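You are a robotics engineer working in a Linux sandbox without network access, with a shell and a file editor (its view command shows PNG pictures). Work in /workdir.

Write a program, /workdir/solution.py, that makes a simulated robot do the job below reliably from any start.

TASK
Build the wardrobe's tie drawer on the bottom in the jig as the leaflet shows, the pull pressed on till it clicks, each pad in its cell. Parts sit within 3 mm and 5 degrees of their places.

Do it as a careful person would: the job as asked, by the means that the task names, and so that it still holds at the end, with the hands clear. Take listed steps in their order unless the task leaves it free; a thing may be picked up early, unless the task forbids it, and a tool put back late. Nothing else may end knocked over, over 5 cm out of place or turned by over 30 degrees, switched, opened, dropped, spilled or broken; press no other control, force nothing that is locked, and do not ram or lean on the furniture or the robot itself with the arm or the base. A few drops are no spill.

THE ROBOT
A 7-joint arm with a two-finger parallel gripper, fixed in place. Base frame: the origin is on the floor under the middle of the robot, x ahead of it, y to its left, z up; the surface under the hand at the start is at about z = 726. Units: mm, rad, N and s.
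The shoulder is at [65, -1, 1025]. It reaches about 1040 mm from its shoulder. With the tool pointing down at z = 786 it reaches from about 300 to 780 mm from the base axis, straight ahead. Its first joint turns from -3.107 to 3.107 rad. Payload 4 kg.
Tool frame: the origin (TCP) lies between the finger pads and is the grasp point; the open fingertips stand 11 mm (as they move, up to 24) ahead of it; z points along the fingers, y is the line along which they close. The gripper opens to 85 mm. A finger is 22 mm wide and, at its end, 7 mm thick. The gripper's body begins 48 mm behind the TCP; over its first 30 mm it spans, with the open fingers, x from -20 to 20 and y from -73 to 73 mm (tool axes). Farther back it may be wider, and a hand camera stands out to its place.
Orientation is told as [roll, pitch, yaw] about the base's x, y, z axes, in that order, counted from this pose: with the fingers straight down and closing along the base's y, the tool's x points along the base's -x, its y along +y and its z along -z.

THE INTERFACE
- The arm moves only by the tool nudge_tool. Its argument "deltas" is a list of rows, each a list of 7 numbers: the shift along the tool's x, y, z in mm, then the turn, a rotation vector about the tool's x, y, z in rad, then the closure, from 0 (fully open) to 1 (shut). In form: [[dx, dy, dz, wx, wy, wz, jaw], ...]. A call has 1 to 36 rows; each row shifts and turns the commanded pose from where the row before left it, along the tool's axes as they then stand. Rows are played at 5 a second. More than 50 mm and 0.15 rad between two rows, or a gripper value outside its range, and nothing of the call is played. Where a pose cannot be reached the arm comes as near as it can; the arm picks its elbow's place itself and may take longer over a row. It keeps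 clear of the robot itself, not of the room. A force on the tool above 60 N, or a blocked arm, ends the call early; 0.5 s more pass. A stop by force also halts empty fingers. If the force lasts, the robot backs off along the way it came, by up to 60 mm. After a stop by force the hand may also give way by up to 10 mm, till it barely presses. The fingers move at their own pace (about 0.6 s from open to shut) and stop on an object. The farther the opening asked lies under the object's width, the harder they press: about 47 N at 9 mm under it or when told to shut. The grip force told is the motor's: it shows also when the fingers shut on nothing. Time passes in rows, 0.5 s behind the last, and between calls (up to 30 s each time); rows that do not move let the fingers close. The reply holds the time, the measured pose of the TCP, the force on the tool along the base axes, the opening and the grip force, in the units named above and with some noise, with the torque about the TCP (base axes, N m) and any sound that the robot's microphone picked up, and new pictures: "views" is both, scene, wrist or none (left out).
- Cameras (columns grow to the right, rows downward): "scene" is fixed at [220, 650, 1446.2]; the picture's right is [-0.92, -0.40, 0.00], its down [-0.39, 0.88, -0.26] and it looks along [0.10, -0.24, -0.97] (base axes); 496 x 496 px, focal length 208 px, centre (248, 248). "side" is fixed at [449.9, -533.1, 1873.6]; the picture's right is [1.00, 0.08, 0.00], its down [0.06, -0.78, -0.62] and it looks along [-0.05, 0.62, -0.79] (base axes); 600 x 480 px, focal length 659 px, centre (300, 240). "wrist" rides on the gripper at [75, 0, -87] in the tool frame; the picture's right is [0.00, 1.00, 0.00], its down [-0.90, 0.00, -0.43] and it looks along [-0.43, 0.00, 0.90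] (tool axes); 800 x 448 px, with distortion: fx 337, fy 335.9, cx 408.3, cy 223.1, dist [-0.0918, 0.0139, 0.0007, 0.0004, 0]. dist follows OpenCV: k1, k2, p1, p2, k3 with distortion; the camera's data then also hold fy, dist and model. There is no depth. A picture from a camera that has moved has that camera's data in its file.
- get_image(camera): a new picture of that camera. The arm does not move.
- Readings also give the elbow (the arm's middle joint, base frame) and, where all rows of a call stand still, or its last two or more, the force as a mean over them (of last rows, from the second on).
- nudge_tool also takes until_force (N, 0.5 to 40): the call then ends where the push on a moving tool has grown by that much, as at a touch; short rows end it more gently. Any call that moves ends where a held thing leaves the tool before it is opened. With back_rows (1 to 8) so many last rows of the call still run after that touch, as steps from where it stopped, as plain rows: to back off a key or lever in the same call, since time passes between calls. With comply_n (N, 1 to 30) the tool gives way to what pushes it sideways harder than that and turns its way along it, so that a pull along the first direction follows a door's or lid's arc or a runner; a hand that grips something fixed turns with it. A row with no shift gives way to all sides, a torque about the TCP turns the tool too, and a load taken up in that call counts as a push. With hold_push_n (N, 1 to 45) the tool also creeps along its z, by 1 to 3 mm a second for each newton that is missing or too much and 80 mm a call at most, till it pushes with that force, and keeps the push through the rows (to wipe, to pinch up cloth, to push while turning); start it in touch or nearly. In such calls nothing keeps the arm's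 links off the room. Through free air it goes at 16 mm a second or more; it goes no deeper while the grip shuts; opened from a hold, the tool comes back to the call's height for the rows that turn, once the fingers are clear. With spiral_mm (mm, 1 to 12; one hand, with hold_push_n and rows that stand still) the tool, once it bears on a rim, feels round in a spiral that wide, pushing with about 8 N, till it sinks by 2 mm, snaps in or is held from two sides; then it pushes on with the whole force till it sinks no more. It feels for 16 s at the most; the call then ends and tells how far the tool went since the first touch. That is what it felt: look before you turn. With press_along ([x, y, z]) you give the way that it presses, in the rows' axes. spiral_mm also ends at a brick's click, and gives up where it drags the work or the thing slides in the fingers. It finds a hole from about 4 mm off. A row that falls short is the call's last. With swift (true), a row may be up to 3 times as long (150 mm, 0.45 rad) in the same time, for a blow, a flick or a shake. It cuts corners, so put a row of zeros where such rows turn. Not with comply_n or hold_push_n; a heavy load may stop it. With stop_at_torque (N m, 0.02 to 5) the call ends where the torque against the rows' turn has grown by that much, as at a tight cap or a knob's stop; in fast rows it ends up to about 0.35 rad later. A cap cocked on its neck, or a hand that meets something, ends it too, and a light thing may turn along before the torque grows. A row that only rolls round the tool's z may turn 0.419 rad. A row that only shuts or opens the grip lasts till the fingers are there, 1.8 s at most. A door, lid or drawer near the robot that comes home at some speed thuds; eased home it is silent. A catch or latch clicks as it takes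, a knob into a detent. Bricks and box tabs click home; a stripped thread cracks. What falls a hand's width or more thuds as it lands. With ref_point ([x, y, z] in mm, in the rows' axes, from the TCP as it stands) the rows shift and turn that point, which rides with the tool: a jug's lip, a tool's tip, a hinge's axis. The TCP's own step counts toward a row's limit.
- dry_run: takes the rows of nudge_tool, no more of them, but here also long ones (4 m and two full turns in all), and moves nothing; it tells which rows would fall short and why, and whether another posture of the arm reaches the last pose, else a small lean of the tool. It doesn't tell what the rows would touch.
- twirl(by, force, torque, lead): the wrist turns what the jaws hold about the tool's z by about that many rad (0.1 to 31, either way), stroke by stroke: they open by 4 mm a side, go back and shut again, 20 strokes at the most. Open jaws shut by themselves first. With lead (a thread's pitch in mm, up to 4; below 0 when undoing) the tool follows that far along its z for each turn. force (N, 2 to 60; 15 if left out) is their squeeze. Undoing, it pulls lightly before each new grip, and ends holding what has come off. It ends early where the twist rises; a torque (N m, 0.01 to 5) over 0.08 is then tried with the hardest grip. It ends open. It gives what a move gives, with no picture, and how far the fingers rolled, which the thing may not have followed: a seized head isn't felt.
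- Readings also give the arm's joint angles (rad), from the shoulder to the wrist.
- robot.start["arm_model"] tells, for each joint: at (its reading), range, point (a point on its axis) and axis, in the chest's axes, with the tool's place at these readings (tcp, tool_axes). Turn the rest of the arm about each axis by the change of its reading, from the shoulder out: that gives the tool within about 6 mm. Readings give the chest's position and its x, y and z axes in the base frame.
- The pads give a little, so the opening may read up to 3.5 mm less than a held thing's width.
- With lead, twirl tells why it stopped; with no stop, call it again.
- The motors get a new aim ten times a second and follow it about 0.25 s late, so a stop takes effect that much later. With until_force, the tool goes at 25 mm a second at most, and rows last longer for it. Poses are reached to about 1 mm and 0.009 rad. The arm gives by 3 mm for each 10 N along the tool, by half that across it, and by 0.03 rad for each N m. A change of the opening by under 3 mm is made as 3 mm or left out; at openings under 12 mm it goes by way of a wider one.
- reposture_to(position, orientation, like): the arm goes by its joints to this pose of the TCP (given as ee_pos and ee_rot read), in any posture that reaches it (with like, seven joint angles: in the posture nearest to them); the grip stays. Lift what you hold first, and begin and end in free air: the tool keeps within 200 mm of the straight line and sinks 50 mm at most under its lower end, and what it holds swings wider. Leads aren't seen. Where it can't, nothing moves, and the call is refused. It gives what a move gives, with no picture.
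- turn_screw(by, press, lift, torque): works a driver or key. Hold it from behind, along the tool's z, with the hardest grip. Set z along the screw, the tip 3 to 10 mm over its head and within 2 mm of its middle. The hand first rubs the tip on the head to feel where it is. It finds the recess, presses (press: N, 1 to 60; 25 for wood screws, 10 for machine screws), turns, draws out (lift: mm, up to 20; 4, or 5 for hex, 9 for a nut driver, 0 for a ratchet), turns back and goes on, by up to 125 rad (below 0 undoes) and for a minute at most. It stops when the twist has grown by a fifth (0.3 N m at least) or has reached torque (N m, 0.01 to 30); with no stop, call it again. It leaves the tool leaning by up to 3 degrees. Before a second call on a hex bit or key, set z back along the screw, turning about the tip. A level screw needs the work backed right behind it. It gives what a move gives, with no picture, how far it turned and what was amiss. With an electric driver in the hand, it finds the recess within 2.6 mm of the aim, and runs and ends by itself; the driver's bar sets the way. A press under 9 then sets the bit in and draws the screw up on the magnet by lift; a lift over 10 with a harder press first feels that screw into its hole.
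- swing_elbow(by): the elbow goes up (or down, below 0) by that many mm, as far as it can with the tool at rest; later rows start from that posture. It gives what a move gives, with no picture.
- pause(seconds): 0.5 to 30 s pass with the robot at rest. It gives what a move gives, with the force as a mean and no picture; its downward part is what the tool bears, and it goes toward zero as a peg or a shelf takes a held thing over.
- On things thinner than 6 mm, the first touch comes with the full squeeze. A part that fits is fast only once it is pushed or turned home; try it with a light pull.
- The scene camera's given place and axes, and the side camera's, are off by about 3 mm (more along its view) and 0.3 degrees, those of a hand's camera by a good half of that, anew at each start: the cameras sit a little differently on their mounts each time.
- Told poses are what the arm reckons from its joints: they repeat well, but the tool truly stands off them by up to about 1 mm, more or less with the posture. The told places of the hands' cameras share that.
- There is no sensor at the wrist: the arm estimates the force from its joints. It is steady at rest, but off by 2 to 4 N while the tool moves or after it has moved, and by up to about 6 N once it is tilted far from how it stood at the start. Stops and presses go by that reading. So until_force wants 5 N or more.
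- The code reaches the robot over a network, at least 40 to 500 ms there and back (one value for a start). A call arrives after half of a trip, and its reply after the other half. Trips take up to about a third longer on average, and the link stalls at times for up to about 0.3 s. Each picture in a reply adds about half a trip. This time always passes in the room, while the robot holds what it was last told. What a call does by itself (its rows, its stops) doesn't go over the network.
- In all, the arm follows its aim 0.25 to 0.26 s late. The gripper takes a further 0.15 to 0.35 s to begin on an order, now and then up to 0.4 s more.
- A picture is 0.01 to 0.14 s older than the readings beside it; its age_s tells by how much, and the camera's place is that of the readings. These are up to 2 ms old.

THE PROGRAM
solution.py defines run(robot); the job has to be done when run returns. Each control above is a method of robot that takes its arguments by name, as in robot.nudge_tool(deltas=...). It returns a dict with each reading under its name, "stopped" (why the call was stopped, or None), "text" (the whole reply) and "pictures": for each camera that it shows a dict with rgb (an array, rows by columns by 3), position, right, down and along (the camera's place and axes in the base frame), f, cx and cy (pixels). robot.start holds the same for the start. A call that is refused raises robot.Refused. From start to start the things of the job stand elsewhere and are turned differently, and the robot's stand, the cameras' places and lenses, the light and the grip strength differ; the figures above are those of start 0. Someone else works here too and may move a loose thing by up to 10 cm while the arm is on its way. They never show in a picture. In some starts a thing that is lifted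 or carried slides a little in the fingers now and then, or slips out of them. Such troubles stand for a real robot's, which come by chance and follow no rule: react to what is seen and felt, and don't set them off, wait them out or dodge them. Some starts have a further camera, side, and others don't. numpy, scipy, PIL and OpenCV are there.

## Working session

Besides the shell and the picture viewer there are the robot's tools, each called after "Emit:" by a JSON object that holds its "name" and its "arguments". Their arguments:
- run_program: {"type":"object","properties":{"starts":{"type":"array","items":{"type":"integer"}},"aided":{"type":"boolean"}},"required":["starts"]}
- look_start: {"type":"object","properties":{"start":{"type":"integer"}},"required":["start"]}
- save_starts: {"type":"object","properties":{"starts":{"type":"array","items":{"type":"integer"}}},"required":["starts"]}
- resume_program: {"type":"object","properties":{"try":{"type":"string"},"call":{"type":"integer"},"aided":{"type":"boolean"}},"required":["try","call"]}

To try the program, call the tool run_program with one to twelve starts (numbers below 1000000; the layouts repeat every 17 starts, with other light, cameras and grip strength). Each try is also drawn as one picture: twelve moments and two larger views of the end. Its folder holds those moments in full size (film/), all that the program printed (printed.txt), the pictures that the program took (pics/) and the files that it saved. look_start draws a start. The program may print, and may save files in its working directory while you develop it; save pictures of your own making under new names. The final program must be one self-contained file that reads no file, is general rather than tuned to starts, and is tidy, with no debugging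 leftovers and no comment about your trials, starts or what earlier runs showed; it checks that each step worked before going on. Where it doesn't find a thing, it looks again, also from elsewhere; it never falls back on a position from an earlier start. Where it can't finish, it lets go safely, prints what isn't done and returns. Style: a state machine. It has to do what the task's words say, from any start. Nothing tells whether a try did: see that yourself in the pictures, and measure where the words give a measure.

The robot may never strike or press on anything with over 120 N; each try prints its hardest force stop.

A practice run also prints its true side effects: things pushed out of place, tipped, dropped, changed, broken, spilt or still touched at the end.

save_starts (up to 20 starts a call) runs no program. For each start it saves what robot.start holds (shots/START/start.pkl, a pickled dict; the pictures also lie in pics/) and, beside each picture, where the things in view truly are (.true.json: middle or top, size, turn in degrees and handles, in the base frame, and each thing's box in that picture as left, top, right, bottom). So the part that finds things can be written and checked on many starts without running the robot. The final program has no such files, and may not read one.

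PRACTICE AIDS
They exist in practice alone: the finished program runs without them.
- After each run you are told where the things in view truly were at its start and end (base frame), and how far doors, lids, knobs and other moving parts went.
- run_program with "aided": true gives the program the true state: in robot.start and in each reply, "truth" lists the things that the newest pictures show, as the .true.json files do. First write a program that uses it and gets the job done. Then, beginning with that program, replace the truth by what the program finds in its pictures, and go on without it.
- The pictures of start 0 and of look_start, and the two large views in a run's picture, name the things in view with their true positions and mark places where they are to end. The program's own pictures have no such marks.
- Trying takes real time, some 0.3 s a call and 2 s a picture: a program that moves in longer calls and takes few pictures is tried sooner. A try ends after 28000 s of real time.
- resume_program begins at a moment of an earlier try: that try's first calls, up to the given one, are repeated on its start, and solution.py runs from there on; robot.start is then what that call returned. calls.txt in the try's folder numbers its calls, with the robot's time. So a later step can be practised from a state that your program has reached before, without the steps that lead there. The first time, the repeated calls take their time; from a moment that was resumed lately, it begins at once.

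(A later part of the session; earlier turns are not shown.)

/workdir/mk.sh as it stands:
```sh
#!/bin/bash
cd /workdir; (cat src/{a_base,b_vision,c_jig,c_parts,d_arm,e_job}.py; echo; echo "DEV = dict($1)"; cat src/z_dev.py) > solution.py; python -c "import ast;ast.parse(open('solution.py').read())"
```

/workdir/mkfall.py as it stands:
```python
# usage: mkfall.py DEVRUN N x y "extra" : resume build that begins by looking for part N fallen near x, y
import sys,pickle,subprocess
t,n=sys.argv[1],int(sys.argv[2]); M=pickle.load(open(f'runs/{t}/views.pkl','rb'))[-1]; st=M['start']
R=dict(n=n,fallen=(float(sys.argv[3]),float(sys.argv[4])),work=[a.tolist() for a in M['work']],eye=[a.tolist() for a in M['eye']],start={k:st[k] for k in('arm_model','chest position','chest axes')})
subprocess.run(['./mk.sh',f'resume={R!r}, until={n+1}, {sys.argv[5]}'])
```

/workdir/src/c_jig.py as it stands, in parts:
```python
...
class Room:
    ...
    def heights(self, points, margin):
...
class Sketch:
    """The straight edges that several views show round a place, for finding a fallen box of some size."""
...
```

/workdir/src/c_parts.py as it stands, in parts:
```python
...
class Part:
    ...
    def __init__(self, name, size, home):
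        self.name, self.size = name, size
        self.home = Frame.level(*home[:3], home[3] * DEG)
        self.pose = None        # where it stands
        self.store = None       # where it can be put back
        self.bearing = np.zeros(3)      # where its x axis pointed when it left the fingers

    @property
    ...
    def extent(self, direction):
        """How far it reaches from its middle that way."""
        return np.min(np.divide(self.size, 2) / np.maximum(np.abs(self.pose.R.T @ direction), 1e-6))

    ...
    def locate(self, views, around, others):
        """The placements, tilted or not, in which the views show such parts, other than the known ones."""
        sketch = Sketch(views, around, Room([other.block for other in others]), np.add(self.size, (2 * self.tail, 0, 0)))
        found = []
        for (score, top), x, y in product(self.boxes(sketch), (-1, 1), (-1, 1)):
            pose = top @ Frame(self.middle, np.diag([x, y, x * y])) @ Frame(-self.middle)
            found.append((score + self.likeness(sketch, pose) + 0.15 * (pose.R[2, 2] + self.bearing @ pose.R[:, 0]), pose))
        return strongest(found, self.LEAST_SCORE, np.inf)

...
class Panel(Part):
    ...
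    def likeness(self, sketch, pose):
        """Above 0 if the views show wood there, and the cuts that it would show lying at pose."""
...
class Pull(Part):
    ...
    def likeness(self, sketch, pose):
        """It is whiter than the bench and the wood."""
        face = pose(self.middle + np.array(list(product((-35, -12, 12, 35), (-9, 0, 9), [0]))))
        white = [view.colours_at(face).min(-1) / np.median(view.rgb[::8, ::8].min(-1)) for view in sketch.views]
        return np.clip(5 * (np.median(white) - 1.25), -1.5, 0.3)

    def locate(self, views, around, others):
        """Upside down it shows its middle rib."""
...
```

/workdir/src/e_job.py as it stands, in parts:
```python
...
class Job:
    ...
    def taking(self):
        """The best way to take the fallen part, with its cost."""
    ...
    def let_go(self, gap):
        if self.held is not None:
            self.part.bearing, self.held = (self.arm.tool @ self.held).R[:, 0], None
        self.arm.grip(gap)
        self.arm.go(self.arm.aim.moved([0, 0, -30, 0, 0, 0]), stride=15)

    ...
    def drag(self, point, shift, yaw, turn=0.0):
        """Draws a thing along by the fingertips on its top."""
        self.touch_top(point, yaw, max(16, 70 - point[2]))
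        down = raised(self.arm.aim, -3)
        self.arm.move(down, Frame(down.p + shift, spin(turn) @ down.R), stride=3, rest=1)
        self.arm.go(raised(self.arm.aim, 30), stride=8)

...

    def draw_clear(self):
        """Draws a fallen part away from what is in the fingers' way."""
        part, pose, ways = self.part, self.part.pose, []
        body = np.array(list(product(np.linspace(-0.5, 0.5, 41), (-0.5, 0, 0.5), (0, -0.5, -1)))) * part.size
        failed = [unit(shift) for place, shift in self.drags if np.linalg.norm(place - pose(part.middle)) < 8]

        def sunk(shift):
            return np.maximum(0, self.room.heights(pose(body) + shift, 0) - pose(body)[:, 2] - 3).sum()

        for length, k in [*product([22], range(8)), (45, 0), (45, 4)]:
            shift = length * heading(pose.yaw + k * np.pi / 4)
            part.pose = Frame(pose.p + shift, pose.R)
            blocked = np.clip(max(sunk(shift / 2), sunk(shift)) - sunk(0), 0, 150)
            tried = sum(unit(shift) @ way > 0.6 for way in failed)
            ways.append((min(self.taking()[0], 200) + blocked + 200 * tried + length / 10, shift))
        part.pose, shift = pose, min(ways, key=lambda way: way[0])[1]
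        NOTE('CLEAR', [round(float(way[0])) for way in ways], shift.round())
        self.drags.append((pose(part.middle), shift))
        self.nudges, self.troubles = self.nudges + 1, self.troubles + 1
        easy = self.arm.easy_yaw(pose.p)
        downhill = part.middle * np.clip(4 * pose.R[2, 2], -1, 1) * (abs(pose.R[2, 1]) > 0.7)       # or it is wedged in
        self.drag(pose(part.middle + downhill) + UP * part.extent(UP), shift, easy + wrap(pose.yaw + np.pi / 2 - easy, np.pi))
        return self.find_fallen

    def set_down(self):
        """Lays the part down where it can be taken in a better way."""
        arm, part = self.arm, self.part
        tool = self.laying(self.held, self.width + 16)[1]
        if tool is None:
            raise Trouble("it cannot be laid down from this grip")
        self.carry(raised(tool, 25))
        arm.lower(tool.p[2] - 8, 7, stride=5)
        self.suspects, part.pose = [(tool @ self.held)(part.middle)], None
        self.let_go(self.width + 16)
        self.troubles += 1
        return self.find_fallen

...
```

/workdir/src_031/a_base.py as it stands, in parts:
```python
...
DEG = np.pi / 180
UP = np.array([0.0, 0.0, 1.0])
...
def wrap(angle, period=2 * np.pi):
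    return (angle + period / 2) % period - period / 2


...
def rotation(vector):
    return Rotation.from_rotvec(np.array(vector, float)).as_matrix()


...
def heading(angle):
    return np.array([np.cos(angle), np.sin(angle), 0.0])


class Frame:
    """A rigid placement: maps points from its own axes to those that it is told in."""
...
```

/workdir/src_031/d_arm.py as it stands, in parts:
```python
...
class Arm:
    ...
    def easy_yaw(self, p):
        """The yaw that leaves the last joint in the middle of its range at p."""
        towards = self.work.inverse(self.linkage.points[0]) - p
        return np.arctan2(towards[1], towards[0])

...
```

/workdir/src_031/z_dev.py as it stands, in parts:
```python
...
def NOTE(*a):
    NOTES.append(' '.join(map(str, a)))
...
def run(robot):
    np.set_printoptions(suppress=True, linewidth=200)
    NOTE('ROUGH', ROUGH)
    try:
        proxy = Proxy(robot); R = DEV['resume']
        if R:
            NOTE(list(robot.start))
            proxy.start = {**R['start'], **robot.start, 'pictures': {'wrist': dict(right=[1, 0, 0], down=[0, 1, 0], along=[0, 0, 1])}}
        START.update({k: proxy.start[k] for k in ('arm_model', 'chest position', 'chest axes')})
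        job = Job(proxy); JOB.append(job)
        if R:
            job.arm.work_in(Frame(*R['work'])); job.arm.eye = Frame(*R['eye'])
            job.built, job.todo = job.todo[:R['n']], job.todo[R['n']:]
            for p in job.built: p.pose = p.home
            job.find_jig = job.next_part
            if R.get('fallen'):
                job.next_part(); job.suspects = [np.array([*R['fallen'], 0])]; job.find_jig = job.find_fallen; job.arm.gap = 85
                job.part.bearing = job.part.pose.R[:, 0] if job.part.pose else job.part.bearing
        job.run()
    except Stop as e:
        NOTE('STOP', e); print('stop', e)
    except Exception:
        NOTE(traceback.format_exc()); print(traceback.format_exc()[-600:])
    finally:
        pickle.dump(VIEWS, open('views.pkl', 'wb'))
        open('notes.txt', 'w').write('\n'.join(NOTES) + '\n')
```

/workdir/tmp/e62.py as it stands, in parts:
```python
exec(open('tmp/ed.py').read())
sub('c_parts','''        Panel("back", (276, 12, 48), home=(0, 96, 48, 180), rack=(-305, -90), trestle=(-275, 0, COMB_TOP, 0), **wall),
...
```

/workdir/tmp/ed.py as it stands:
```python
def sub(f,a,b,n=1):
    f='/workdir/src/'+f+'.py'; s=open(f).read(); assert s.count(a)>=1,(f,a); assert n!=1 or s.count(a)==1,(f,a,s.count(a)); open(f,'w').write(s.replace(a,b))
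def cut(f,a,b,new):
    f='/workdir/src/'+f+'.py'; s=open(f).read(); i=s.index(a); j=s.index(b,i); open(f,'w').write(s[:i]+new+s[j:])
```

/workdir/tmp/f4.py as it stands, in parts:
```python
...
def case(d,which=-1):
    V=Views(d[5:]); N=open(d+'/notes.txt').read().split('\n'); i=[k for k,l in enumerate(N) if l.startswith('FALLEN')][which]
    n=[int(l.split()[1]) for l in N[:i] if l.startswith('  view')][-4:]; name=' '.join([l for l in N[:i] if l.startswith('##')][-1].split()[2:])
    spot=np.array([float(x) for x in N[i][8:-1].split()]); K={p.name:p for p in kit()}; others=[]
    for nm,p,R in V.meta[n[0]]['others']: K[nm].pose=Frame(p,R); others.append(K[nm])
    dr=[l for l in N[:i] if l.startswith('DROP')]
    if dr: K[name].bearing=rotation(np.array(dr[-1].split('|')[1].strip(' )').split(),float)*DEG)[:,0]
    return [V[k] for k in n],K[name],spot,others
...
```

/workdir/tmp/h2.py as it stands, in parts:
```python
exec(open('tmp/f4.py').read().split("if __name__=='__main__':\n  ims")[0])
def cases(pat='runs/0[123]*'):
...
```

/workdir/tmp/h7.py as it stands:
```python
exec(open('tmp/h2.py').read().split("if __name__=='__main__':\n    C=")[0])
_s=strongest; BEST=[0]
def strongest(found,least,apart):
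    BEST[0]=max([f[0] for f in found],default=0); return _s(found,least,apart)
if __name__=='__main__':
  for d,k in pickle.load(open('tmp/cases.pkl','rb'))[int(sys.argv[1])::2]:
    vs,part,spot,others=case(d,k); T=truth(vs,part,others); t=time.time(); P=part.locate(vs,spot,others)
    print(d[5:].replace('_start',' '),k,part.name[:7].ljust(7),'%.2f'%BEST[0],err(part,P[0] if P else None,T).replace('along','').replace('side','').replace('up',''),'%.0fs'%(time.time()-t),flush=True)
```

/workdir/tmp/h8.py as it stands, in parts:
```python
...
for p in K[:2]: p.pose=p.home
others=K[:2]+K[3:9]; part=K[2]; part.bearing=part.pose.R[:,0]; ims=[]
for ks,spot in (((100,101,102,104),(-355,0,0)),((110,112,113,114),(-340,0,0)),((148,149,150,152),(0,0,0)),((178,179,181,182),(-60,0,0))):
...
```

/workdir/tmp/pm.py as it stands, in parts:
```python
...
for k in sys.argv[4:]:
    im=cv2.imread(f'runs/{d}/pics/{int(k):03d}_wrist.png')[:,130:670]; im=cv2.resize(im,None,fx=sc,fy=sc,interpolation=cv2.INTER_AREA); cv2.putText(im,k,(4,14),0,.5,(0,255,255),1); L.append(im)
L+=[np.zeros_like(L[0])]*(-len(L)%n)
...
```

```bash
cd /workdir && grep -n "FALLEN\|SALVAGE\|CLEAR\|TROUBLE" runs/034_start180/notes.txt | cut -c1-170 | head -50; grep -A4 CLEAR runs/034_start180/notes.txt | cut -c1-150 | head -30
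```

```text
12:FALLEN [-324.   -6.    0.]
108:TROUBLE it does not stand anywhere
122:FALLEN [0. 0. 0.]
132:FALLEN [-355.    0.    0.]
136:CLEAR [20, 48, 148, 25, 7, -2, -2, -2, 9, 9] [-22.  -0.   0.]
150:FALLEN [-310.    6.    0.]
153:SALVAGE 27.8 60 76 (-310.43 5.93 32.57 | -45.23 45.00 -81.56) (-346.47 5.84 33.57 | 108.98 109.25 31.43) [ 0. 30. 20.]
159:TROUBLE the fingers did not get it
173:FALLEN [-310.    6.    0.]
177:CLEAR [48, 54, 148, 20, 7, 198, 198, 198, 9, 9] [-0. 22.  0.]
191:FALLEN [-310.    7.    0.]
194:SALVAGE 28.1 60 76 (-310.51 7.24 32.82 | -44.97 44.83 -81.67) (-346.56 22.19 33.62 | 108.86 109.00 31.65) [-15.  30.  20.]
200:TROUBLE the fingers did not get it
214:FALLEN [-311.    7.    0.]
218:CLEAR [41, 47, 148, 216, 207, 399, 184, 198, 9, 209] [ -0. -45.   0.]
232:FALLEN [-311.    8.    0.]
235:SALVAGE 28.1 60 76 (-310.02 7.69 33.08 | -45.42 45.35 -81.45) (-346.04 -22.34 34.32 | 109.28 109.37 31.10) [30. 30. 20.]
241:TROUBLE the fingers did not get it
255:FALLEN [-310.    8.    0.]
259:CLEAR [245, 268, 148, 232, 207, 400, 198, 398, 209, 209] [22.  0.  0.]
273:FALLEN [-310.    9.    0.]
276:SALVAGE 27.5 60 76 (-310.53 8.74 33.30 | -45.01 45.11 -81.56) (-346.56 38.78 34.29 | 109.10 109.01 31.43) [-30.  30.  20.]
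282:TROUBLE the fingers did not get it
296:FALLEN [-311.    9.    0.]
299:SALVAGE 31.5 60 76 (-310.29 9.77 32.91 | -45.14 45.19 -81.47) (-346.29 -60.23 33.89 | 109.15 109.15 31.32) [70. 30. 20.]
305:TROUBLE the fingers did not get it
319:FALLEN [-310.   10.    0.]
323:CLEAR [236, 467, 348, 426, 207, 399, 198, 398, 209, 209] [-22.  -0.   0.]
337:FALLEN [-310.   11.    0.]
448:TROUBLE it does not stand anywhere
CLEAR [20, 48, 148, 25, 7, -2, -2, -2, 9, 9] [-22.  -0.   0.]
  t=280.9 [-360.7    6.4   95.4] yaw 0.0 [0.3 0.2] off [0.4 0.6 1.7] F [-1. -2.  2.] M [ 0.26 -0.33  0.09] op 0.0 36.9 J [0.9 0.8 0.1]  
  t=285.0 [-361.9    6.5   38.8] yaw 0.0 [0.3 0.2] off [-0.8  0.7 12.5] F [ 0. -1.  2.] M [0.12 0.02 0.03] op 0.0 36.4 J [0.9 0.9 0.1] {'until_force':
  t=288.1 [-383.7    6.    35.1] yaw 0.0 [0.3 0.2] off [-0.6  0.3 -0.7] F [-0. -1.  2.] M [0.25 0.19 0.16] op 0.0 35.7 J [0.9 0.9 0.1]  
  t=289.6 [-383.3    6.1   65.2] yaw 0.0 [0.3 0.2] off [-0.2  0.4 -0.6] F [-1. -1. -1.] M [ 0.2  -0.11 -0.08] op 0.0 36.3 J [0.9 0.8 0.1]  
--
CLEAR [48, 54, 148, 20, 7, 198, 198, 198, 9, 9] [-0. 22.  0.]
  t=358.1 [-360.7    7.9   92.9] yaw -0.2 [0.2 0.1] off [ 0.6  0.8 -0.8] F [ 1. -2.  2.] M [ 0.19  0.11 -0.02] op 0.0 34.5 J [1.  0.8 0.3]  
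  t=362.1 [-361.9    7.1   38.7] yaw -0.2 [0.2 0.2] off [-0.6 -0.  11.8] F [-1. -1.  1.] M [-0.21  0.17  0.08] op 0.0 34.4 J [1.  0.9 0.3] {'until_for
  t=365.2 [-362.3   28.5   38.1] yaw -0.1 [0.1 0.3] off [-1.1 -0.6  2.4] F [-3. -4.  5.] M [ 0.26 -0.26  0.11] op 0.0 39.8 J [1.  0.9 0.3]  
  t=366.7 [-360.4   29.8   66. ] yaw -0.1 [0.2 0.2] off [0.8 0.7 0.3] F [-0. -1. -0.] M [ 0.21 -0.07  0.16] op 0.0 34.5 J [1.  0.8 0.3]  
--
CLEAR [41, 47, 148, 216, 207, 399, 184, 198, 9, 209] [ -0. -45.   0.]
  t=438.0 [-361.1    8.2   92.9] yaw 0.0 [ 0.1 -0.2] off [ 0.4 -0.2 -0.8] F [ 1. -1.  1.] M [ 0.13 -0.01  0.16] op 0.0 40.1 J [1.1 0.8 0.5]  
  t=442.2 [-362.9    9.2   38. ] yaw 0.0 [ 0.2 -0.1] off [-1.4  0.8 11.3] F [-2. -0.  1.] M [0.08 0.12 0.1 ] op 0.0 39.9 J [1.1 0.9 0.4] {'until_force
  t=446.6 [-362.6  -32.5   38.4] yaw 0.0 [0.6 0. ] off [-1.1  4.1  3.4] F [-4.  1.  6.] M [ 0.21 -0.11  0.03] op 0.0 39.9 J [1.1 0.8 0.4]  
  t=448.1 [-360.8  -36.    65.3] yaw 0.0 [ 0.2 -0.2] off [0.7 0.6 0.3] F [-0. -1. -0.] M [ 0.24 -0.09 -0.07] op 0.0 39.8 J [1.2 0.8 0.4]  
--
CLEAR [245, 268, 148, 232, 207, 400, 198, 398, 209, 209] [22.  0.  0.]
  t=526.6 [-361.3    8.8   93.2] yaw 0.2 [0.1 0. ] off [-0.2  0.2 -0.5] F [ 0. -1.  1.] M [ 0.1   0.08 -0.08] op 0.0 40.4 J [1.1 0.8 0.5]  
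  t=530.6 [-362.2    9.9   38.5] yaw 0.2 [0.1 0. ] off [-1.1  1.3 12.3] F [ 0. -1. -0.] M [ 0.17 -0.    0.02] op 0.0 39.7 J [1.1 0.9 0.5] {'until_forc
  t=533.7 [-352.3    8.5   44.5] yaw 0.5 [0.5 1.6] off [-13.2   0.    9. ] F [-16.  -2.  10.] M [ 0.13  0.17 -0.13] op 0.0 39.3 J [1.1 0.9 0.5]  
  t=535.2 [-339.6    8.5   65.8] yaw 0.2 [0.1 0. ] off [-0.5 -0.   0.3] F [-0.  0.  0.] M [ 0.04 -0.15 -0.01] op 0.0 39.9 J [1.1 0.8 0.5]  
--
CLEAR [236, 467, 348, 426, 207, 399, 198, 398, 209, 209] [-22.  -0.   0.]
  t=653.4 [-361.2   11.1   93.1] yaw -0.1 [0.2 0.1] off [ 0.   0.3 -0.6] F [-0. -1.  1.] M [ 0.2  -0.1   0.08] op 0.0 40.1 J [1.1 0.8 0.5]  
  t=657.3 [-362.1   11.1   38.5] yaw -0.1 [0.2 0.2] off [-0.9  0.3 12.1] F [-1. -2.  3.] M [0.2  0.02 0.17] op 0.0 40.0 J [1.1 0.9 0.5] {'until_force'
  t=660.4 [-383.3   11.2   34.9] yaw -0.1 [0.2 0.1] off [-0.1  0.4 -0.6] F [-0. -2.  0.] M [ 0.43 -0.04  0.12] op 0.0 39.8 J [1.1 0.9 0.5]  
  t=662.0 [-383.7   11.4   65.6] yaw -0.1 [0.3 0.2] off [-0.5  0.6  0.1] F [-1. -1.  1.] M [ 0.2  -0.18 -0.15] op 0.0 40.3 J [1.1 0.9 0.5]  
```

```bash
cd /workdir && python - <<'E'
exec(open('tmp/ed.py').read())
cut('e_job','''    def draw_clear(self):''','''    def set_down(self):''','''    def draw_clear(self):
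        """Draws a fallen part by its top, or pushes it by an end, away from what is in the fingers' way."""
        part, pose, ways = self.part, self.part.pose, []
        body = pose(np.array(list(product(np.linspace(-0.5, 0.5, 41), (-0.5, 0, 0.5), (0, -0.5, -1)))) * part.size)
        middle, easy = pose(part.middle), self.arm.easy_yaw(pose.p)
        failed = [travel for place, travel in self.drags if np.linalg.norm(place - middle) < 8]
        for end, k in [*product([0], range(8)), (-1, 0), (1, 4)]:
            way = heading(pose.yaw + k * np.pi / 4)
            shift, travel, point, cost = 22 * way, 22 * way, middle + UP * part.extent(UP), 15 * len(failed)
            if end:
                shift, travel = 45 * way, 54 * way
                point = pose(part.middle + (end * (part.size[0] / 2 + part.tail), 0, 0)) - 17 * way + 5 * UP
                cost = 3 + 200 * (self.room.heights(point[None], 12)[0] > point[2] - 6)
            sunk = [np.maximum(0, self.room.heights(body + share * shift, 0) - body[:, 2] - 3).sum() for share in (0, 0.5, 1)]
            part.pose = Frame(pose.p + shift, pose.R)
            cost += min(self.taking()[0], 200) + min(max(sunk) - sunk[0], 150)
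            ways.append((cost + 200 * sum(np.linalg.norm(travel - tried) < 20 for tried in failed), point, travel))
        part.pose, (_, point, travel) = pose, min(ways, key=lambda way: way[0])
        NOTE('CLEAR', [round(float(way[0])) for way in ways], travel.round())
        self.drags.append((middle, travel))
        self.nudges, self.troubles = self.nudges + 1, self.troubles + 1
        self.drag(point, travel, easy + wrap(pose.yaw + np.pi / 2 - easy, np.pi))
        return self.find_fallen

''')
E
cat > tmp/j2.py <<'E'
exec(open('tmp/h7.py').read().split("if __name__=='__main__':\n  for")[0])
for half,step in ((240,.8),(300,.8),(340,.8)):
  Sketch.HALF,Sketch.STEP=half,step; out=[]
  for d,k in (('034_start180',0),('034_start180',2),('034_start180',3),('034_start180',-1),('033_start180',0),('033_start180',7),('033_start180',9),('032_start177',0),('023_start90',1)):
    vs,part,spot,others=case('runs/'+d,k); part.locate(vs,spot,others); out.append(round(BEST[0],2))
  print(half,out,flush=True)
E
python tmp/j2.py
```

```text
240 [np.float64(2.46), np.float64(2.82), np.float64(2.85), np.float64(2.48), np.float64(2.69), np.float64(2.9), np.float64(1.97), np.float64(2.17), np.float64(2.52)]
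300 [np.float64(2.46), np.float64(2.82), np.float64(2.85), np.float64(2.48), np.float64(2.69), np.float64(2.9), np.float64(2.03), np.float64(2.98), np.float64(2.52)]
340 [np.float64(2.46), np.float64(2.82), np.float64(2.85), np.float64(2.47), np.float64(2.69), np.float64(2.9), np.float64(2.03), np.float64(3.04), np.float64(2.52)]
```

```bash
cd /workdir && python - <<'E'
exec(open('tmp/ed.py').read())
sub('c_parts','''        self.bearing = np.zeros(3)      # where its x axis pointed when it left the fingers
''','''        self.left = None        # where it last left the fingers
''')
sub('c_parts','''            found.append((score + self.likeness(sketch, pose) + 0.15 * (pose.R[2, 2] + self.bearing @ pose.R[:, 0]), pose))
''','''            likely = 0.15 * pose.R[2, 2]
            if self.left:
                likely += 0.15 * self.left.R[:, 0] @ pose.R[:, 0] + 0.3 * (np.linalg.norm((pose.p - self.left.p)[:2]) < 80)
            found.append((score + self.likeness(sketch, pose) + likely, pose))
''')
sub('e_job','self.part.bearing, self.held = (self.arm.tool @ self.held).R[:, 0], None','self.part.left, self.held = self.arm.tool @ self.held, None')
sub('z_dev','job.part.bearing = job.part.pose.R[:, 0] if job.part.pose else job.part.bearing',"job.part.left = Frame(job.suspects[0], job.part.pose.R if job.part.pose else np.eye(3))")
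s=open('tmp/f4.py').read()
s=s.replace("K[name].bearing=rotation(np.array(dr[-1].split('|')[1].strip(' )').split(),float)*DEG)[:,0]","K[name].left=Frame(np.array(dr[-1].split('|')[0].split('(')[1].split(),float),rotation(np.array(dr[-1].split('|')[1].strip(' )').split(),float)*DEG))")
open('tmp/f4.py','w').write(s)
s=open('tmp/h8.py').read().replace("part.bearing=part.pose.R[:,0]","part.left=part.pose"); open('tmp/h8.py','w').write(s)
E
grep -n bearing src/*.py; python mkfall.py 032_start180 2 -324 -6 ""
```

```text
src/d_arm.py:34:        bearing = np.arctan2(goal.p[1], goal.p[0] - self.points[0, 0])
src/d_arm.py:35:        joints = np.array([bearing, 0.6, 0, 1.5, 0, 1.0, wrap(yaw_and_lean(goal.R)[0] - bearing - np.pi)])
```

Emit:
{"name": "resume_program", "arguments": {"try": "032_start180", "call": 70, "aided": true}}

```text
start 180: the program ran to its end; ended at 466 s after 121 calls; force stops 0; side effects: none; picture: runs/035_start180/film.png
truly, at the start (base frame, mm): drawer side middle [415.0, 260.0, 755.0], turned -90.0 degrees; drawer side middle [415.0, 310.0, 755.0], turned 90.0 degrees; beech drawer back middle [415.0, 360.0, 759.0], turned -180.0 degrees; walnut drawer front middle [415.0, 410.0, 765.0], turned -180.0 degrees; long divider middle [415.0, -140.0, 753.0], turned 0.0 degrees; long divider middle [415.0, -170.0, 753.0], turned 0.0 degrees; short divider middle [415.0, -200.0, 753.0], turned 0.0 degrees; short divider middle [415.0, -230.0, 753.0], turned 0.0 degrees; short divider middle [415.0, -260.0, 753.0], turned 0.0 degrees; watch cushion middle [392.0, -405.0, 737.0], turned -85.0 degrees; watch cushion middle [291.0, -326.0, 737.0], turned -122.0 degrees; watch cushion middle [693.0, -178.0, 737.0], turned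 -15.0 degrees; ring pad middle [507.0, -340.0, 735.0], turned -138.0 degrees; ring pad middle [590.0, -147.0, 735.0], turned -51.0 degrees; edge pull middle [583.0, 278.0, 725.0], turned -140.0 degrees; drawer bottom middle [415.0, 55.0, 736.0], turned -90.0 degrees
truly, at the end (base frame, mm): drawer side middle [414.0, 175.0, 761.0], turned -90.0 degrees; drawer side middle [414.0, -65.0, 761.0], turned 90.0 degrees; beech drawer back middle [413.0, 360.0, 759.0], turned -180.0 degrees; walnut drawer front middle [318.0, 54.0, 771.0], turned -90.0 degrees; long divider middle [415.0, -140.0, 753.0], turned 0.0 degrees; long divider middle [415.0, -170.0, 753.0], turned 0.0 degrees; short divider middle [415.0, -200.0, 753.0], turned 0.0 degrees; short divider middle [415.0, -230.0, 753.0], turned 0.0 degrees; short divider middle [415.0, -260.0, 753.0], turned 0.0 degrees; watch cushion middle [392.0, -405.0, 737.0], turned -85.0 degrees; watch cushion middle [291.0, -326.0, 737.0], turned -122.0 degrees; watch cushion middle [693.0, -178.0, 737.0], turned -15.0 degrees; ring pad middle [507.0, -340.0, 735.0], turned -138.0 degrees; ring pad middle [590.0, -147.0, 735.0], turned -51.0 degrees; edge pull middle [583.0, 278.0, 725.0], turned -140.0 degrees; drawer bottom middle [415.0, 55.0, 736.0], turned -90.0 degrees
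front: the fingers did not get it
front: the fingers did not get it
stop until
```

```bash
cd /workdir && grep -n "FALLEN\|SALVAGE\|CLEAR\|TROUBLE\|SEATED\|PUT" runs/035_start180/notes.txt | cut -c1-170 | head -50; grep -A4 CLEAR runs/035_start180/notes.txt | cut -c1-150 | head -30
```

```text
12:FALLEN [-324.   -6.    0.]
16:CLEAR [17, 42, 146, 19, 4, -4, -4, -4, 7, 7] [-22.  -0.   0.]
30:FALLEN [-310.    6.    0.]
33:SALVAGE 28.9 60 76 (-310.31 6.09 32.19 | -45.58 45.01 -81.49) (-346.35 5.86 33.34 | 108.94 109.63 31.29) [ 0. 30. 20.]
39:TROUBLE the fingers did not get it
53:FALLEN [-310.    6.    0.]
57:CLEAR [59, 60, 161, 24, 19, 211, 211, 211, 7, 7] [  0. -54.   0.]
71:FALLEN [-310.    7.    0.]
74:SALVAGE 4.1 60 76 (-310.53 -43.29 32.87 | -44.93 45.07 -81.58) (-342.44 -176.91 26.93 | 108.72 123.44 59.28) [116.  30.  67.]
94:FALLEN [-245.   -0.    0.]
98:CLEAR [-9, -9, -9, -9, -9, 11, -13, 11, -6, -6] [-22.   0.   0.]
112:FALLEN [-214.   -1.    0.]
115:SALVAGE -10.0 12 43 (-233.46 -0.32 7.58 | -71.14 70.46 -67.53) (-238.60 -0.43 21.58 | -101.94 -103.40 39.74) [ 0.  0. 12.]
121:TROUBLE the fingers did not get it
136:FALLEN [-233.   -0.    0.]
139:SALVAGE -12.0 12 43 (-234.34 0.51 7.37 | -69.73 68.59 -68.41) (-240.29 15.38 21.19 | -103.16 -105.14 38.20) [-15.   0.  12.]
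155:PUT -5.4 -5.8
220:SEATED (0.34 0.14 0.07 | -0.00 -0.06 0.06)
CLEAR [17, 42, 146, 19, 4, -4, -4, -4, 7, 7] [-22.  -0.   0.]
  t=146.2 [-335.1    5.6   93.2] yaw 0.4 [-0.4 -0. ] off [ 0.7 -0.3 -0.5] F [ 0. -1.  0.] M [ 0.19 -0.13 -0.03] op 0.0 40.4 J [ 0.8  0.7 -0. ]  
  t=149.3 [-335.8    6.4   55.1] yaw 0.4 [-0.4 -0. ] off [ 0.   0.5 12.4] F [-0. -2.  2.] M [0.31 0.02 0.13] op 0.0 40.2 J [ 0.8  0.8 -0. ] {'until_fo
  t=152.4 [-357.6    5.2   51.7] yaw 0.4 [-0.4 -0. ] off [ 0.2 -0.7 -0.4] F [ 0. -0.  1.] M [-0.06  0.05  0.12] op 0.0 39.9 J [ 0.8  0.8 -0. ]  
  t=153.8 [-357.9    5.4   81.5] yaw 0.4 [-0.4 -0. ] off [-0.1 -0.5 -0.6] F [-1. -1.  0.] M [ 0.16 -0.18  0.04] op 0.0 40.1 J [ 0.8  0.8 -0. ]  
--
CLEAR [59, 60, 161, 24, 19, 211, 211, 211, 7, 7] [  0. -54.   0.]
  t=225.9 [-334.5  162.4   91.4] yaw -0.2 [-0.3  0.3] off [ 1.3  0.4 -2.3] F [-0. -1.  1.] M [ 0.16 -0.19 -0.04] op 0.0 35.8 J [0.7 1.  0.2]  
  t=229.4 [-335.4  161.5   38.2] yaw -0.2 [-0.4  0.3] off [ 0.4 -0.5 -2.7] F [-1. -1.  0.] M [ 0.18 -0.18 -0.  ] op 0.0 35.6 J [0.7 1.1 0.1] {'until_f
  t=234.5 [-335.8  107.8   35.5] yaw -0.2 [-0.3  0.4] off [-0.  -0.2 -2.4] F [-0. -2. -0.] M [ 0.36  0.01 -0.14] op 0.0 35.7 J [0.8 1.  0.2]  
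  t=236.0 [-335.1  108.3   65.5] yaw -0.2 [-0.3  0.4] off [ 0.7  0.3 -2.4] F [-1. -1. -0.] M [-0.   -0.08 -0.14] op 0.0 35.6 J [0.8 0.9 0.2]  
--
CLEAR [-9, -9, -9, -9, -9, 11, -13, 11, -6, -6] [-22.   0.   0.]
  t=310.9 [-243.3   -1.9   93.6] yaw -0.6 [-0.3  0. ] off [ 0.4 -0.8 -0.1] F [-0. -2.  1.] M [ 0.15 -0.    0.06] op 0.0 28.4 J [ 0.3  0.7 -0.7]  
  t=315.1 [-244.1   -3.    38.1] yaw -0.6 [-0.3  0. ] off [-0.4 -1.9  5.8] F [-0. -1.  1.] M [-0.05 -0.04 -0.05] op 0.0 28.5 J [ 0.3  0.8 -0.6] {'unti
  t=318.1 [-264.6   -1.    37.6] yaw -0.8 [-0.1 -0.1] off [ 1.1 -0.   2.5] F [3. 0. 7.] M [ 0.2  -0.04 -0.04] op 0.0 39.7 J [ 0.4  0.8 -0.6]  
  t=319.6 [-265.6   -1.8   65.4] yaw -0.8 [-0.2  0. ] off [ 0.1 -0.9  0.3] F [ 1. -1.  1.] M [0.11 0.13 0.12] op 0.0 28.0 J [ 0.3  0.8 -0.6]  
```

```bash
cd /workdir && cat runs/031_start171/printed.txt; echo; cat runs/031_start165/printed.txt; ls runs/031_start171; grep -n -i "stop" runs/031_start171/calls.txt | head; tail -3 runs/031_start171/calls.txt; ls runs/031_start171/pics | grep wrist.png | tr '\n' ' ' | sed 's/_wrist.png//g'; echo; ls runs/031_start165/pics | grep wrist.png | tr '\n' ' ' | sed 's/_wrist.png//g'; cat tmp/pm.py
```

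```text
pull: it does not click
The drawer is built.

The drawer is built.
calls.txt
film
film.png
pics
printed.txt
solution.py
548 802.0 s nudge_tool
549 804.3 s nudge_tool
550 806.0 s nudge_tool
000 004 005 006 008 009 010 012 013 014 016 021 023 047 049 054 056 079 080 085 088 120 121 126 128 149 150 155 157 177 178 183 185 207 208 213 215 241 242 246 248 276 277 282 284 312 313 314 316 320 322 340 359 385 404 425 462 466 468 486 511 512 513 514 515 516 518 529 534 536 537 538 552 553 555 556 570 571 572 573 587 588 589 590 603 604 
000 004 005 007 008 010 011 013 014 016 017 018 020 021 023 024 026 027 032 035 055 056 061 064 085 086 091 093 131 132 133 135 139 142 164 165 170 172 195 217 234 273 274 279 281 302 303 307 310 339 340 344 347 372 373 377 379 402 403 404 405 410 412 429 444 467 487 488 489 490 491 505 510 511 513 514 515 516 528 534 535 536 537 538 549 550 551 553 554 555 556 572 573 575 576 577 587 588 import sys,cv2,numpy as np
d,n,sc=sys.argv[1],int(sys.argv[2]),float(sys.argv[3]); L=[]
for k in sys.argv[4:]:
    im=cv2.imread(f'runs/{d}/pics/{int(k):03d}_wrist.png')[:,130:670]; im=cv2.resize(im,None,fx=sc,fy=sc,interpolation=cv2.INTER_AREA); cv2.putText(im,k,(4,14),0,.5,(0,255,255),1); L.append(im)
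L+=[np.zeros_like(L[0])]*(-len(L)%n)
cv2.imwrite('tmp/m.png',np.vstack([np.hstack(L[i:i+n]) for i in range(0,len(L),n)]))
```

```bash
cd /workdir && sed -n '276,452p' runs/031_start171/calls.txt | awk '{printf "%s:%s ",$1,$2}'; python tmp/pm.py 031_start171 4 0.7 316 320 322 340 359 385 404 425 462 466 468 486
```

```text
276:381.4 277:382.6 278:383.9 279:385.5 280:386.3 281:387.6 282:390.9 283:391.8 284:392.5 285:393.8 286:395.1 287:396.5 288:397.9 289:398.6 290:399.4 291:400.1 292:400.9 293:401.6 294:402.4 295:405.3 296:408.3 297:411.2 298:413.0 299:413.9 300:414.8 301:415.6 302:416.9 303:418.2 304:419.5 305:420.9 306:422.2 307:423.0 308:423.8 309:424.5 310:425.2 311:426.0 312:426.8 313:429.7 314:432.7 315:435.6 316:437.4 317:438.4 318:439.2 319:440.0 320:441.2 321:442.6 322:443.9 323:445.3 324:446.6 325:448.0 326:449.4 327:450.7 328:452.0 329:453.4 330:454.7 331:455.5 332:456.2 333:457.0 334:460.0 335:460.7 336:461.5 337:462.2 338:465.2 339:468.1 340:469.9 341:470.9 342:471.8 343:472.6 344:473.8 345:475.2 346:476.5 347:477.9 348:479.2 349:480.0 350:480.7 351:481.5 352:482.2 353:483.0 354:483.7 355:486.7 356:489.7 357:492.6 358:494.4 359:495.3 360:496.2 361:497.0 362:498.2 363:499.6 364:501.0 365:502.3 366:503.7 367:505.0 368:506.4 369:507.1 370:507.9 371:508.6 372:509.4 373:510.1 374:510.9 375:513.9 376:516.8 377:519.8 378:521.5 379:522.5 380:523.4 381:524.1 382:525.4 383:526.8 384:528.1 385:529.5 386:530.8 387:532.2 388:533.5 389:534.9 390:535.6 391:536.4 392:537.1 393:537.9 394:538.6 395:539.4 396:540.4 397:542.0 398:542.9 399:544.5 400:545.4 401:546.6 402:548.3 403:549.9 404:550.8 405:552.6 406:553.5 407:555.3 408:556.1 409:557.8 410:558.6 411:559.5 412:560.3 413:561.4 414:562.4 415:568.0 416:569.2 417:570.5 418:572.3 419:573.1 420:574.4 421:576.0 422:577.1 423:577.8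 424:579.1 425:580.4 426:581.8 427:583.1 428:583.9 429:584.6 430:585.5 431:586.3 432:587.0 433:587.8 434:590.7 435:593.7 436:596.6 437:598.4 438:599.3 439:600.2 440:601.0 441:602.2 442:603.6 443:604.9 444:605.7 445:606.4 446:607.2 447:608.0 448:608.7 449:609.5 450:610.5 451:612.1 452:613.0 
```

View /workdir/tmp/m.png

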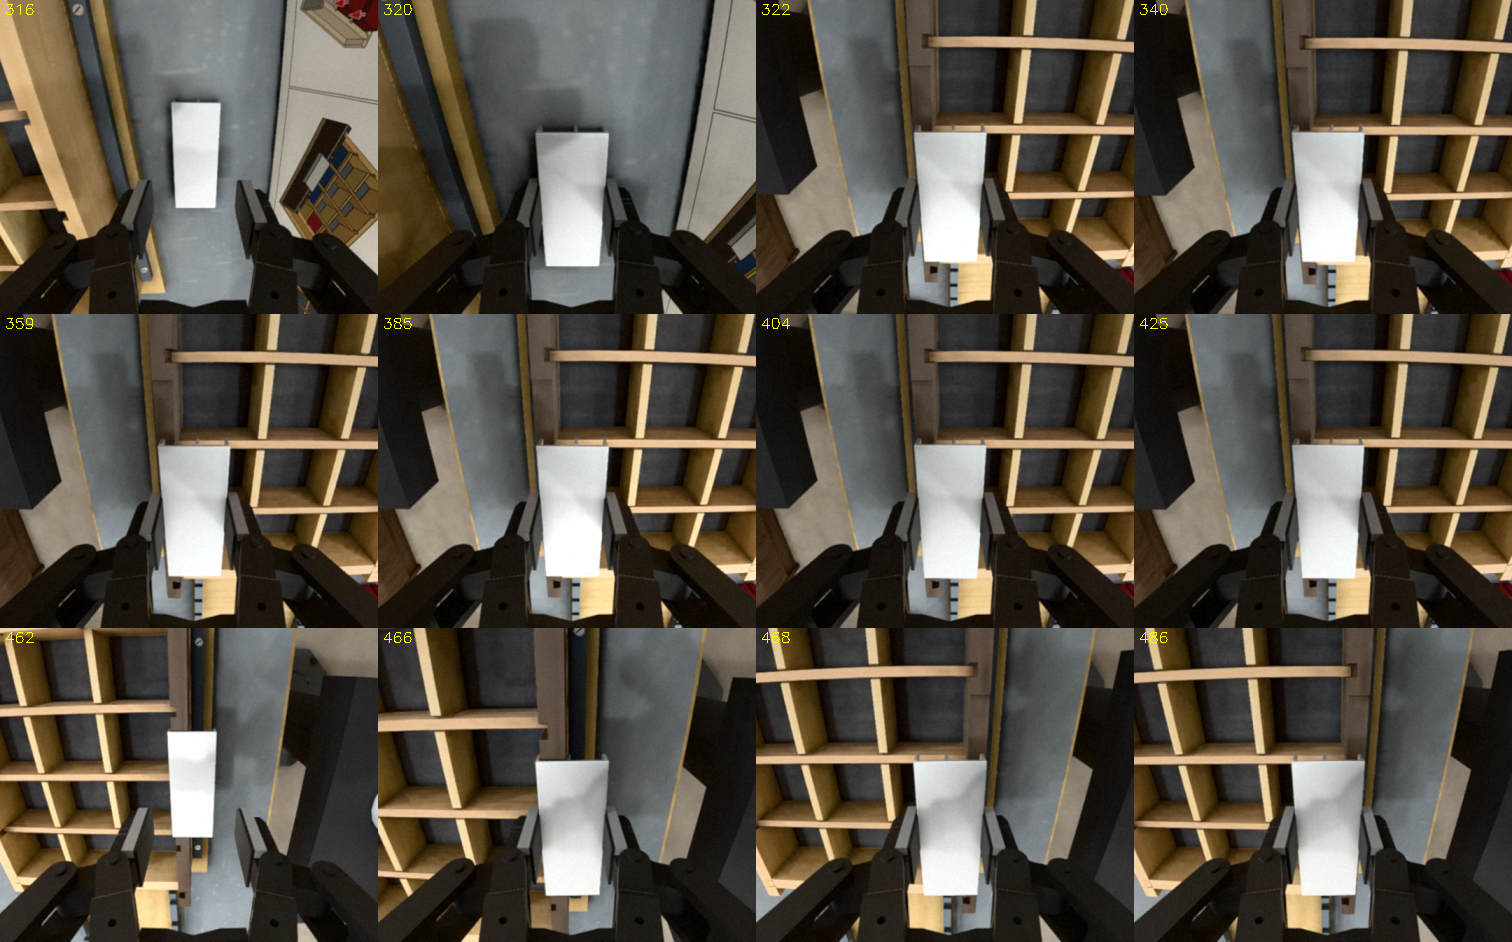

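```bash
cd /workdir && ./mk.sh "until=10"
```

```text
(no output)
```

Emit:
{"name": "run_program", "arguments": {"starts": [171,165], "aided": true}}

```text
start 171: the program ran to its end; ended at 498 s after 353 calls; force stops 0; side effects: none; picture: runs/036_start171/film.png
truly, at the start (base frame, mm): drawer side middle [415.0, 160.0, 755.0], turned -90.0 degrees; drawer side middle [415.0, 210.0, 755.0], turned 90.0 degrees; beech drawer back middle [415.0, 260.0, 759.0], turned -180.0 degrees; walnut drawer front middle [415.0, 310.0, 765.0], turned -180.0 degrees; long divider middle [415.0, -240.0, 753.0], turned 0.0 degrees; long divider middle [415.0, -270.0, 753.0], turned 0.0 degrees; short divider middle [415.0, -300.0, 753.0], turned 0.0 degrees; short divider middle [415.0, -330.0, 753.0], turned 0.0 degrees; short divider middle [415.0, -360.0, 753.0], turned 0.0 degrees; watch cushion middle [279.0, -360.0, 737.0], turned -9.0 degrees; watch cushion middle [293.0, -495.0, 737.0], turned -47.0 degrees; watch cushion middle [396.0, -504.0, 737.0], turned 36.0 degrees; ring pad middle [523.0, -426.0, 735.0], turned 90.0 degrees; ring pad middle [577.0, -296.0, 735.0], turned 88.0 degrees; edge pull middle [584.0, -44.0, 725.0], turned -95.0 degrees; drawer bottom middle [415.0, -45.0, 736.0], turned -90.0 degrees
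truly, at the end (base frame, mm): drawer side middle [415.0, 75.0, 761.0], turned -90.0 degrees; drawer side middle [416.0, -165.0, 761.0], turned 90.0 degrees; beech drawer back middle [511.0, -45.0, 765.0], turned 90.0 degrees; walnut drawer front middle [319.0, -44.0, 771.0], turned -90.0 degrees; long divider middle [384.0, -45.0, 759.0], turned -90.0 degrees; long divider middle [446.0, -45.0, 759.0], turned -90.0 degrees; short divider middle [416.0, 14.0, 759.0], turned 0.0 degrees; short divider middle [416.0, -45.0, 759.0], turned 0.0 degrees; short divider middle [416.0, -103.0, 759.0], turned 0.0 degrees; watch cushion middle [279.0, -360.0, 737.0], turned -9.0 degrees; watch cushion middle [293.0, -495.0, 737.0], turned -47.0 degrees; watch cushion middle [396.0, -504.0, 737.0], turned 36.0 degrees; ring pad middle [523.0, -426.0, 735.0], turned 90.0 degrees; ring pad middle [577.0, -296.0, 735.0], turned 88.0 degrees; edge pull middle [310.0, -44.0, 796.0], turned -89.0 degrees; drawer bottom middle [415.0, -45.0, 736.0], turned -90.0 degrees
stop until

start 165: the program ran to its end; ended at 516 s after 311 calls; force stops 0; side effects: none; picture: runs/036_start165/film.png
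truly, at the start (base frame, mm): drawer side middle [415.0, 260.0, 755.0], turned -90.0 degrees; drawer side middle [415.0, 310.0, 755.0], turned 90.0 degrees; beech drawer back middle [510.0, 447.0, 744.0], turned 5.0 degrees; walnut drawer front middle [415.0, 410.0, 765.0], turned -180.0 degrees; long divider middle [415.0, -140.0, 753.0], turned 0.0 degrees; long divider middle [415.0, -170.0, 753.0], turned 0.0 degrees; short divider middle [415.0, -200.0, 753.0], turned 0.0 degrees; short divider middle [415.0, -230.0, 753.0], turned 0.0 degrees; short divider middle [415.0, -260.0, 753.0], turned 0.0 degrees; watch cushion middle [274.0, -235.0, 737.0], turned -100.0 degrees; watch cushion middle [405.0, -350.0, 737.0], turned -83.0 degrees; watch cushion middle [507.0, -383.0, 737.0], turned 11.0 degrees; ring pad middle [681.0, -219.0, 735.0], turned -110.0 degrees; ring pad middle [584.0, 71.0, 735.0], turned -31.0 degrees; edge pull middle [563.0, 266.0, 725.0], turned 126.0 degrees; green wax tin middle [430.0, -510.0, 732.0], turned -90.0 degrees
truly, at the end (base frame, mm): drawer side middle [415.0, 175.0, 761.0], turned -90.0 degrees; drawer side middle [415.0, -65.0, 761.0], turned 90.0 degrees; beech drawer back middle [511.0, 55.0, 765.0], turned 90.0 degrees; walnut drawer front middle [319.0, 56.0, 771.0], turned -90.0 degrees; long divider middle [384.0, 56.0, 759.0], turned 90.0 degrees; long divider middle [446.0, 55.0, 759.0], turned 90.0 degrees; short divider middle [415.0, 114.0, 759.0], turned 0.0 degrees; short divider middle [416.0, 56.0, 759.0], turned 0.0 degrees; short divider middle [415.0, -3.0, 759.0], turned 0.0 degrees; watch cushion middle [274.0, -235.0, 737.0], turned -100.0 degrees; watch cushion middle [405.0, -350.0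, 737.0], turned -83.0 degrees; watch cushion middle [507.0, -383.0, 737.0], turned 11.0 degrees; ring pad middle [681.0, -219.0, 735.0], turned -110.0 degrees; ring pad middle [584.0, 71.0, 735.0], turned -31.0 degrees; edge pull middle [310.0, 56.0, 796.0], turned -90.0 degrees; drawer bottom middle [415.0, 55.0, 736.0], turned -90.0 degrees
stop until
```

```bash
cd /workdir && awk '/## approach pull/{f=1} f' runs/036_start171/notes.txt | sed 's/M \[[^]]*\]//; s/J \[[^]]*\]//; s/  */ /g' | cut -c1-170 | head -70; grep -c CAUGHT runs/036_start1*/notes.txt; grep TROUBLE runs/036_start1*/notes.txt
```

```text
## approach pull
grips [25.6, 26.7, 32.6, 33.8, 39.7] (-0.14 168.96 -10.49 | -0.00 0.00 175.06)
 t=415.6 [ -4.4 168.6 61.1] yaw -4.8 [-0. -0.2] off [ 0.7 -0.8 -1.2] F [ 1. -1. -0.] op 47.1 0.0 
 view 47
measure (-0.07 0.19 -0.07 | -0.00 -0.00 -0.09) [1. 1.]
## grasp pull
 t=416.9 [ -4.6 168.9 19.5] yaw -4.8 [-0.1 -0.2] off [ 0.4 -0.3 -1.2] F [ 2. -0. 0.] op 47.1 0.2 
 t=418.2 [ -4.9 168.5 1.3] yaw -4.8 [-0. -0.1] off [ 0.1 -0.7 -0.9] F [ 2. -0. 0.] op 47.1 0.0 {'until_force': 10} 
 t=420.2 [ -5. 169.4 2.6] yaw -5.1 [-0. 0.] off [0. 0.2 0.4] F [1. 0. 3.] op 33.9 48.7 
 t=421.0 [ -5. 169.4 2.6] yaw -5.1 [-0. 0.] off [0. 0.2 0.4] F [1. 1. 3.] op 33.9 48.8 
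 view 48
gripped (0.20 -0.08 0.06 | -0.00 0.00 0.19) [1. 0.79]
follow (-0.16 0.00 0.24 | 0.00 -0.07 0.00) 1.79
held (-0.22 0.08 -0.32 | 0.00 -0.00 0.19)
 t=422.3 [ -4.2 168.6 25.6] yaw -5.1 [-0. -0.1] off [ 0.8 -0.6 -0.6] F [ 1. 1. -0.] op 33.9 48.1 
## check_grip pull
mates [[0.0, 0.0, 0.0], [0.0, 0.0, 0.0]]
 t=425.4 [ 19.8 -79.9 107. ] yaw -0.2 [ 0.1 -0.1] off [-0.2 -1.3 -1.1] F [ 0. 0. -0.] op 33.9 48.3 
 view 49
follow (0.08 0.10 0.18 | 0.00 0.19 0.05) 1.84
checked (0.14 0.10 0.00 | 0.00 -0.00 0.05) [1. 0.87] (-0.22 0.08 -0.32 | 0.00 -0.00 0.19)
 t=426.3 [ -5.2 -105.3 107.4] yaw -0.1 [ 0.2 -0.2] off [-0.3 -0.3 -0.7] F [ 2. -1. -0.] op 33.9 48.5 
## enter pull
PECK 0 [0. 0. 0.]
 t=427.1 [ -5.2 -105.4 105. ] yaw -0.2 [-0. -0.1] off [-0.3 -0.4 -1.1] F [ 1. -0. 0.] op 33.9 49.3 
 t=428.3 [ -5.3 -105.8 86.9] yaw -0.2 [-0. -0.1] off [-0.4 -0.8 -1.2] F [ 1. -0. -0.] op 33.9 48.6 {'until_force': 9} 
 t=429.7 [ -4.8 -104.6 87.2] yaw -0.2 [ 0.1 -0.1] off [-0.1 -0. -0.9] F [ 1. 1. -1.] op 33.9 48.3 
 t=431.0 [ -5.2 -105.7 87.1] yaw -0.2 [ 0.1 -0.1] off [-0.4 -1. -1. ] F [ 0. -0. -2.] op 33.9 48.6 
 t=432.4 [ -5. -104.5 86.8] yaw -0.2 [ 0.1 -0.1] off [-0.3 0.1 -1.3] F [ 1. 1. -2.] op 33.9 48.5 
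 t=433.7 [ -4.6 -105.4 86.8] yaw -0.2 [ 0.1 -0.1] off [ 0.1 -0.7 -1.3] F [ 1. 0. -2.] op 33.9 48.7 
 t=435.1 [ -4.7 -104.6 87. ] yaw -0.2 [ 0.1 -0.1] off [ 0. 0. -1.1] F [ 0. -1. -1.] op 33.9 49.1 
 t=436.4 [ -5.1 -104.8 86.9] yaw -0.2 [ 0.1 -0.1] off [-0.3 -0.1 -1.2] F [ 0. -1. -1.] op 33.9 48.8 
lined (-0.16 0.24 2.81 | 0.11 -0.12 0.01)
 t=437.2 [ -5.4 -104.5 84.4] yaw -0.1 [ 0.1 -0.1] off [-0.6 0.2 -1.7] F [ 1. -0. -0.] op 33.9 49.2 
GIVE [-0.5 -0. ]
 t=437.9 [ -4.9 -105.1 83. ] yaw -0.2 [ 0.1 -0.1] off [-0.1 -0.4 -1.1] F [1. 1. 0.] op 33.9 49.0 
GIVE [0.1 0. ]
 t=438.7 [ -4.5 -105.1 80.7] yaw -0.2 [ 0.1 -0.1] off [ 0.3 -0.4 -1.4] F [1. 0. 1.] op 33.9 48.6 
GIVE [-0.2 0. ]
 t=439.4 [ -5.5 -105.2 79. ] yaw -0.2 [ 0.1 -0.1] off [-0.7 -0.5 -1.1] F [1. 0. 0.] op 33.9 49.0 
GIVE [0.1 0. ]
 t=440.2 [ -4.9 -104.9 77.4] yaw -0.2 [ 0.1 -0.1] off [-0.1 -0.2 -0.7] F [ 1. -0. 0.] op 33.9 48.7 
GIVE [0.5 0. ]
 t=441.0 [ -4.6 -104.5 76.9] yaw -0.2 [ 0.2 -0.5] off [0.2 0.2 0.8] F [ 1. -2. 5.] op 33.9 49.1 
GIVE [2. 0.34]
CAUGHT 3.0 [2. 0.34]
 t=443.9 [ -4.9 -104.9 76.5] yaw -0.2 [ 0.3 -0.7] off [-0.1 -0.2 1.6] F [ 1. -2. 7.] op 33.9 48.7 
GIVE [2.8 0.57]
CAUGHT 1.8 [2.8 0.57]
 t=446.9 [ -5.2 -104.5 76.5] yaw -0.3 [ 0.3 -0.7] off [-0.4 0.2 1.6] F [ 0. -1. 8.] op 33.9 49.1 
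GIVE [2.8 0.57]
CAUGHT 1.8 [2.8 0.57]
 t=449.8 [ -5. -104.6 76.5] yaw -0.2 [ 0.3 -0.7] off [-0.2 0.1 1.6] F [ 0. -0. 7.] op 33.9 49.3 
GIVE [2.8 0.57]
CAUGHT 1.8 [2.8 0.57]
 t=451.6 [ -4.6 -105.2 106.7] yaw -0.2 [ 0.1 -0.1] off [ 0.2 -0.5 -1.4] F [ 0. -2. -1.] op 33.9 49.1 
## check_grip pull
mates [[0.0, 0.0, 0.0], [0.0, 0.0, 0.0]]
 t=452.5 [ 20.7 -79.1 106.9] yaw -0.2 [ 0.1 -0.1] off [ 0.7 -0.5 -1.2] F [-0. -1. -1.] op 33.9 48.8 
 view 50
follow (-0.32 0.11 -0.15 | 0.00 0.24 -0.14) 1.7
checked (-0.44 0.02 -0.00 | -0.00 0.00 -0.15) [0.77 0.81] (-0.08 0.18 -0.32 | 0.00 -0.00 0.24)
 t=453.4 [ -4.4 -106. 106.5] yaw -0.1 [ 0.2 -0.2] off [ 0.1 -1. -1.6] F [ 1. 1. -1.] op 33.9 48.7 
## enter pull
PECK 1 [ 0. 0.8 -0.8]
 t=454.2 [ -4.1 -105.8 104.4] yaw -1.2 [-0. -0.1] off [ 0.4 -0.9 -1.7] F [ 1. 1. -1.] op 33.9 48.5 
 t=455.4 [ -4.9 -105.9 87.3] yaw -1.2 [-0. -0.1] off [-0.4 -1. -0.8] F [ 2. 1. -0.] op 33.9 48.4 {'until_force': 9} 
 t=456.8 [ -4.1 -104.9 86.7] yaw -1.2 [-0. -0.1] off [ 0.2 -0.5 -1.4] F [ 0. 0. -0.] op 33.9 49.2 
 t=458.1 [ -4.4 -105.4 86.9] yaw -1.2 [-0. -0.1] off [-0. -0.9 -1.2] F [ 1. 1. -0.] op 33.9 48.8 
 t=459.5 [ -4.5 -104.6 87. ] yaw -1.0 [-0. -0.2] off [-0.1 -0.3 -1.1] F [ 2. 0. -1.] op 33.9 49.3 
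runs/036_start165/notes.txt:0
runs/036_start171/notes.txt:10
```

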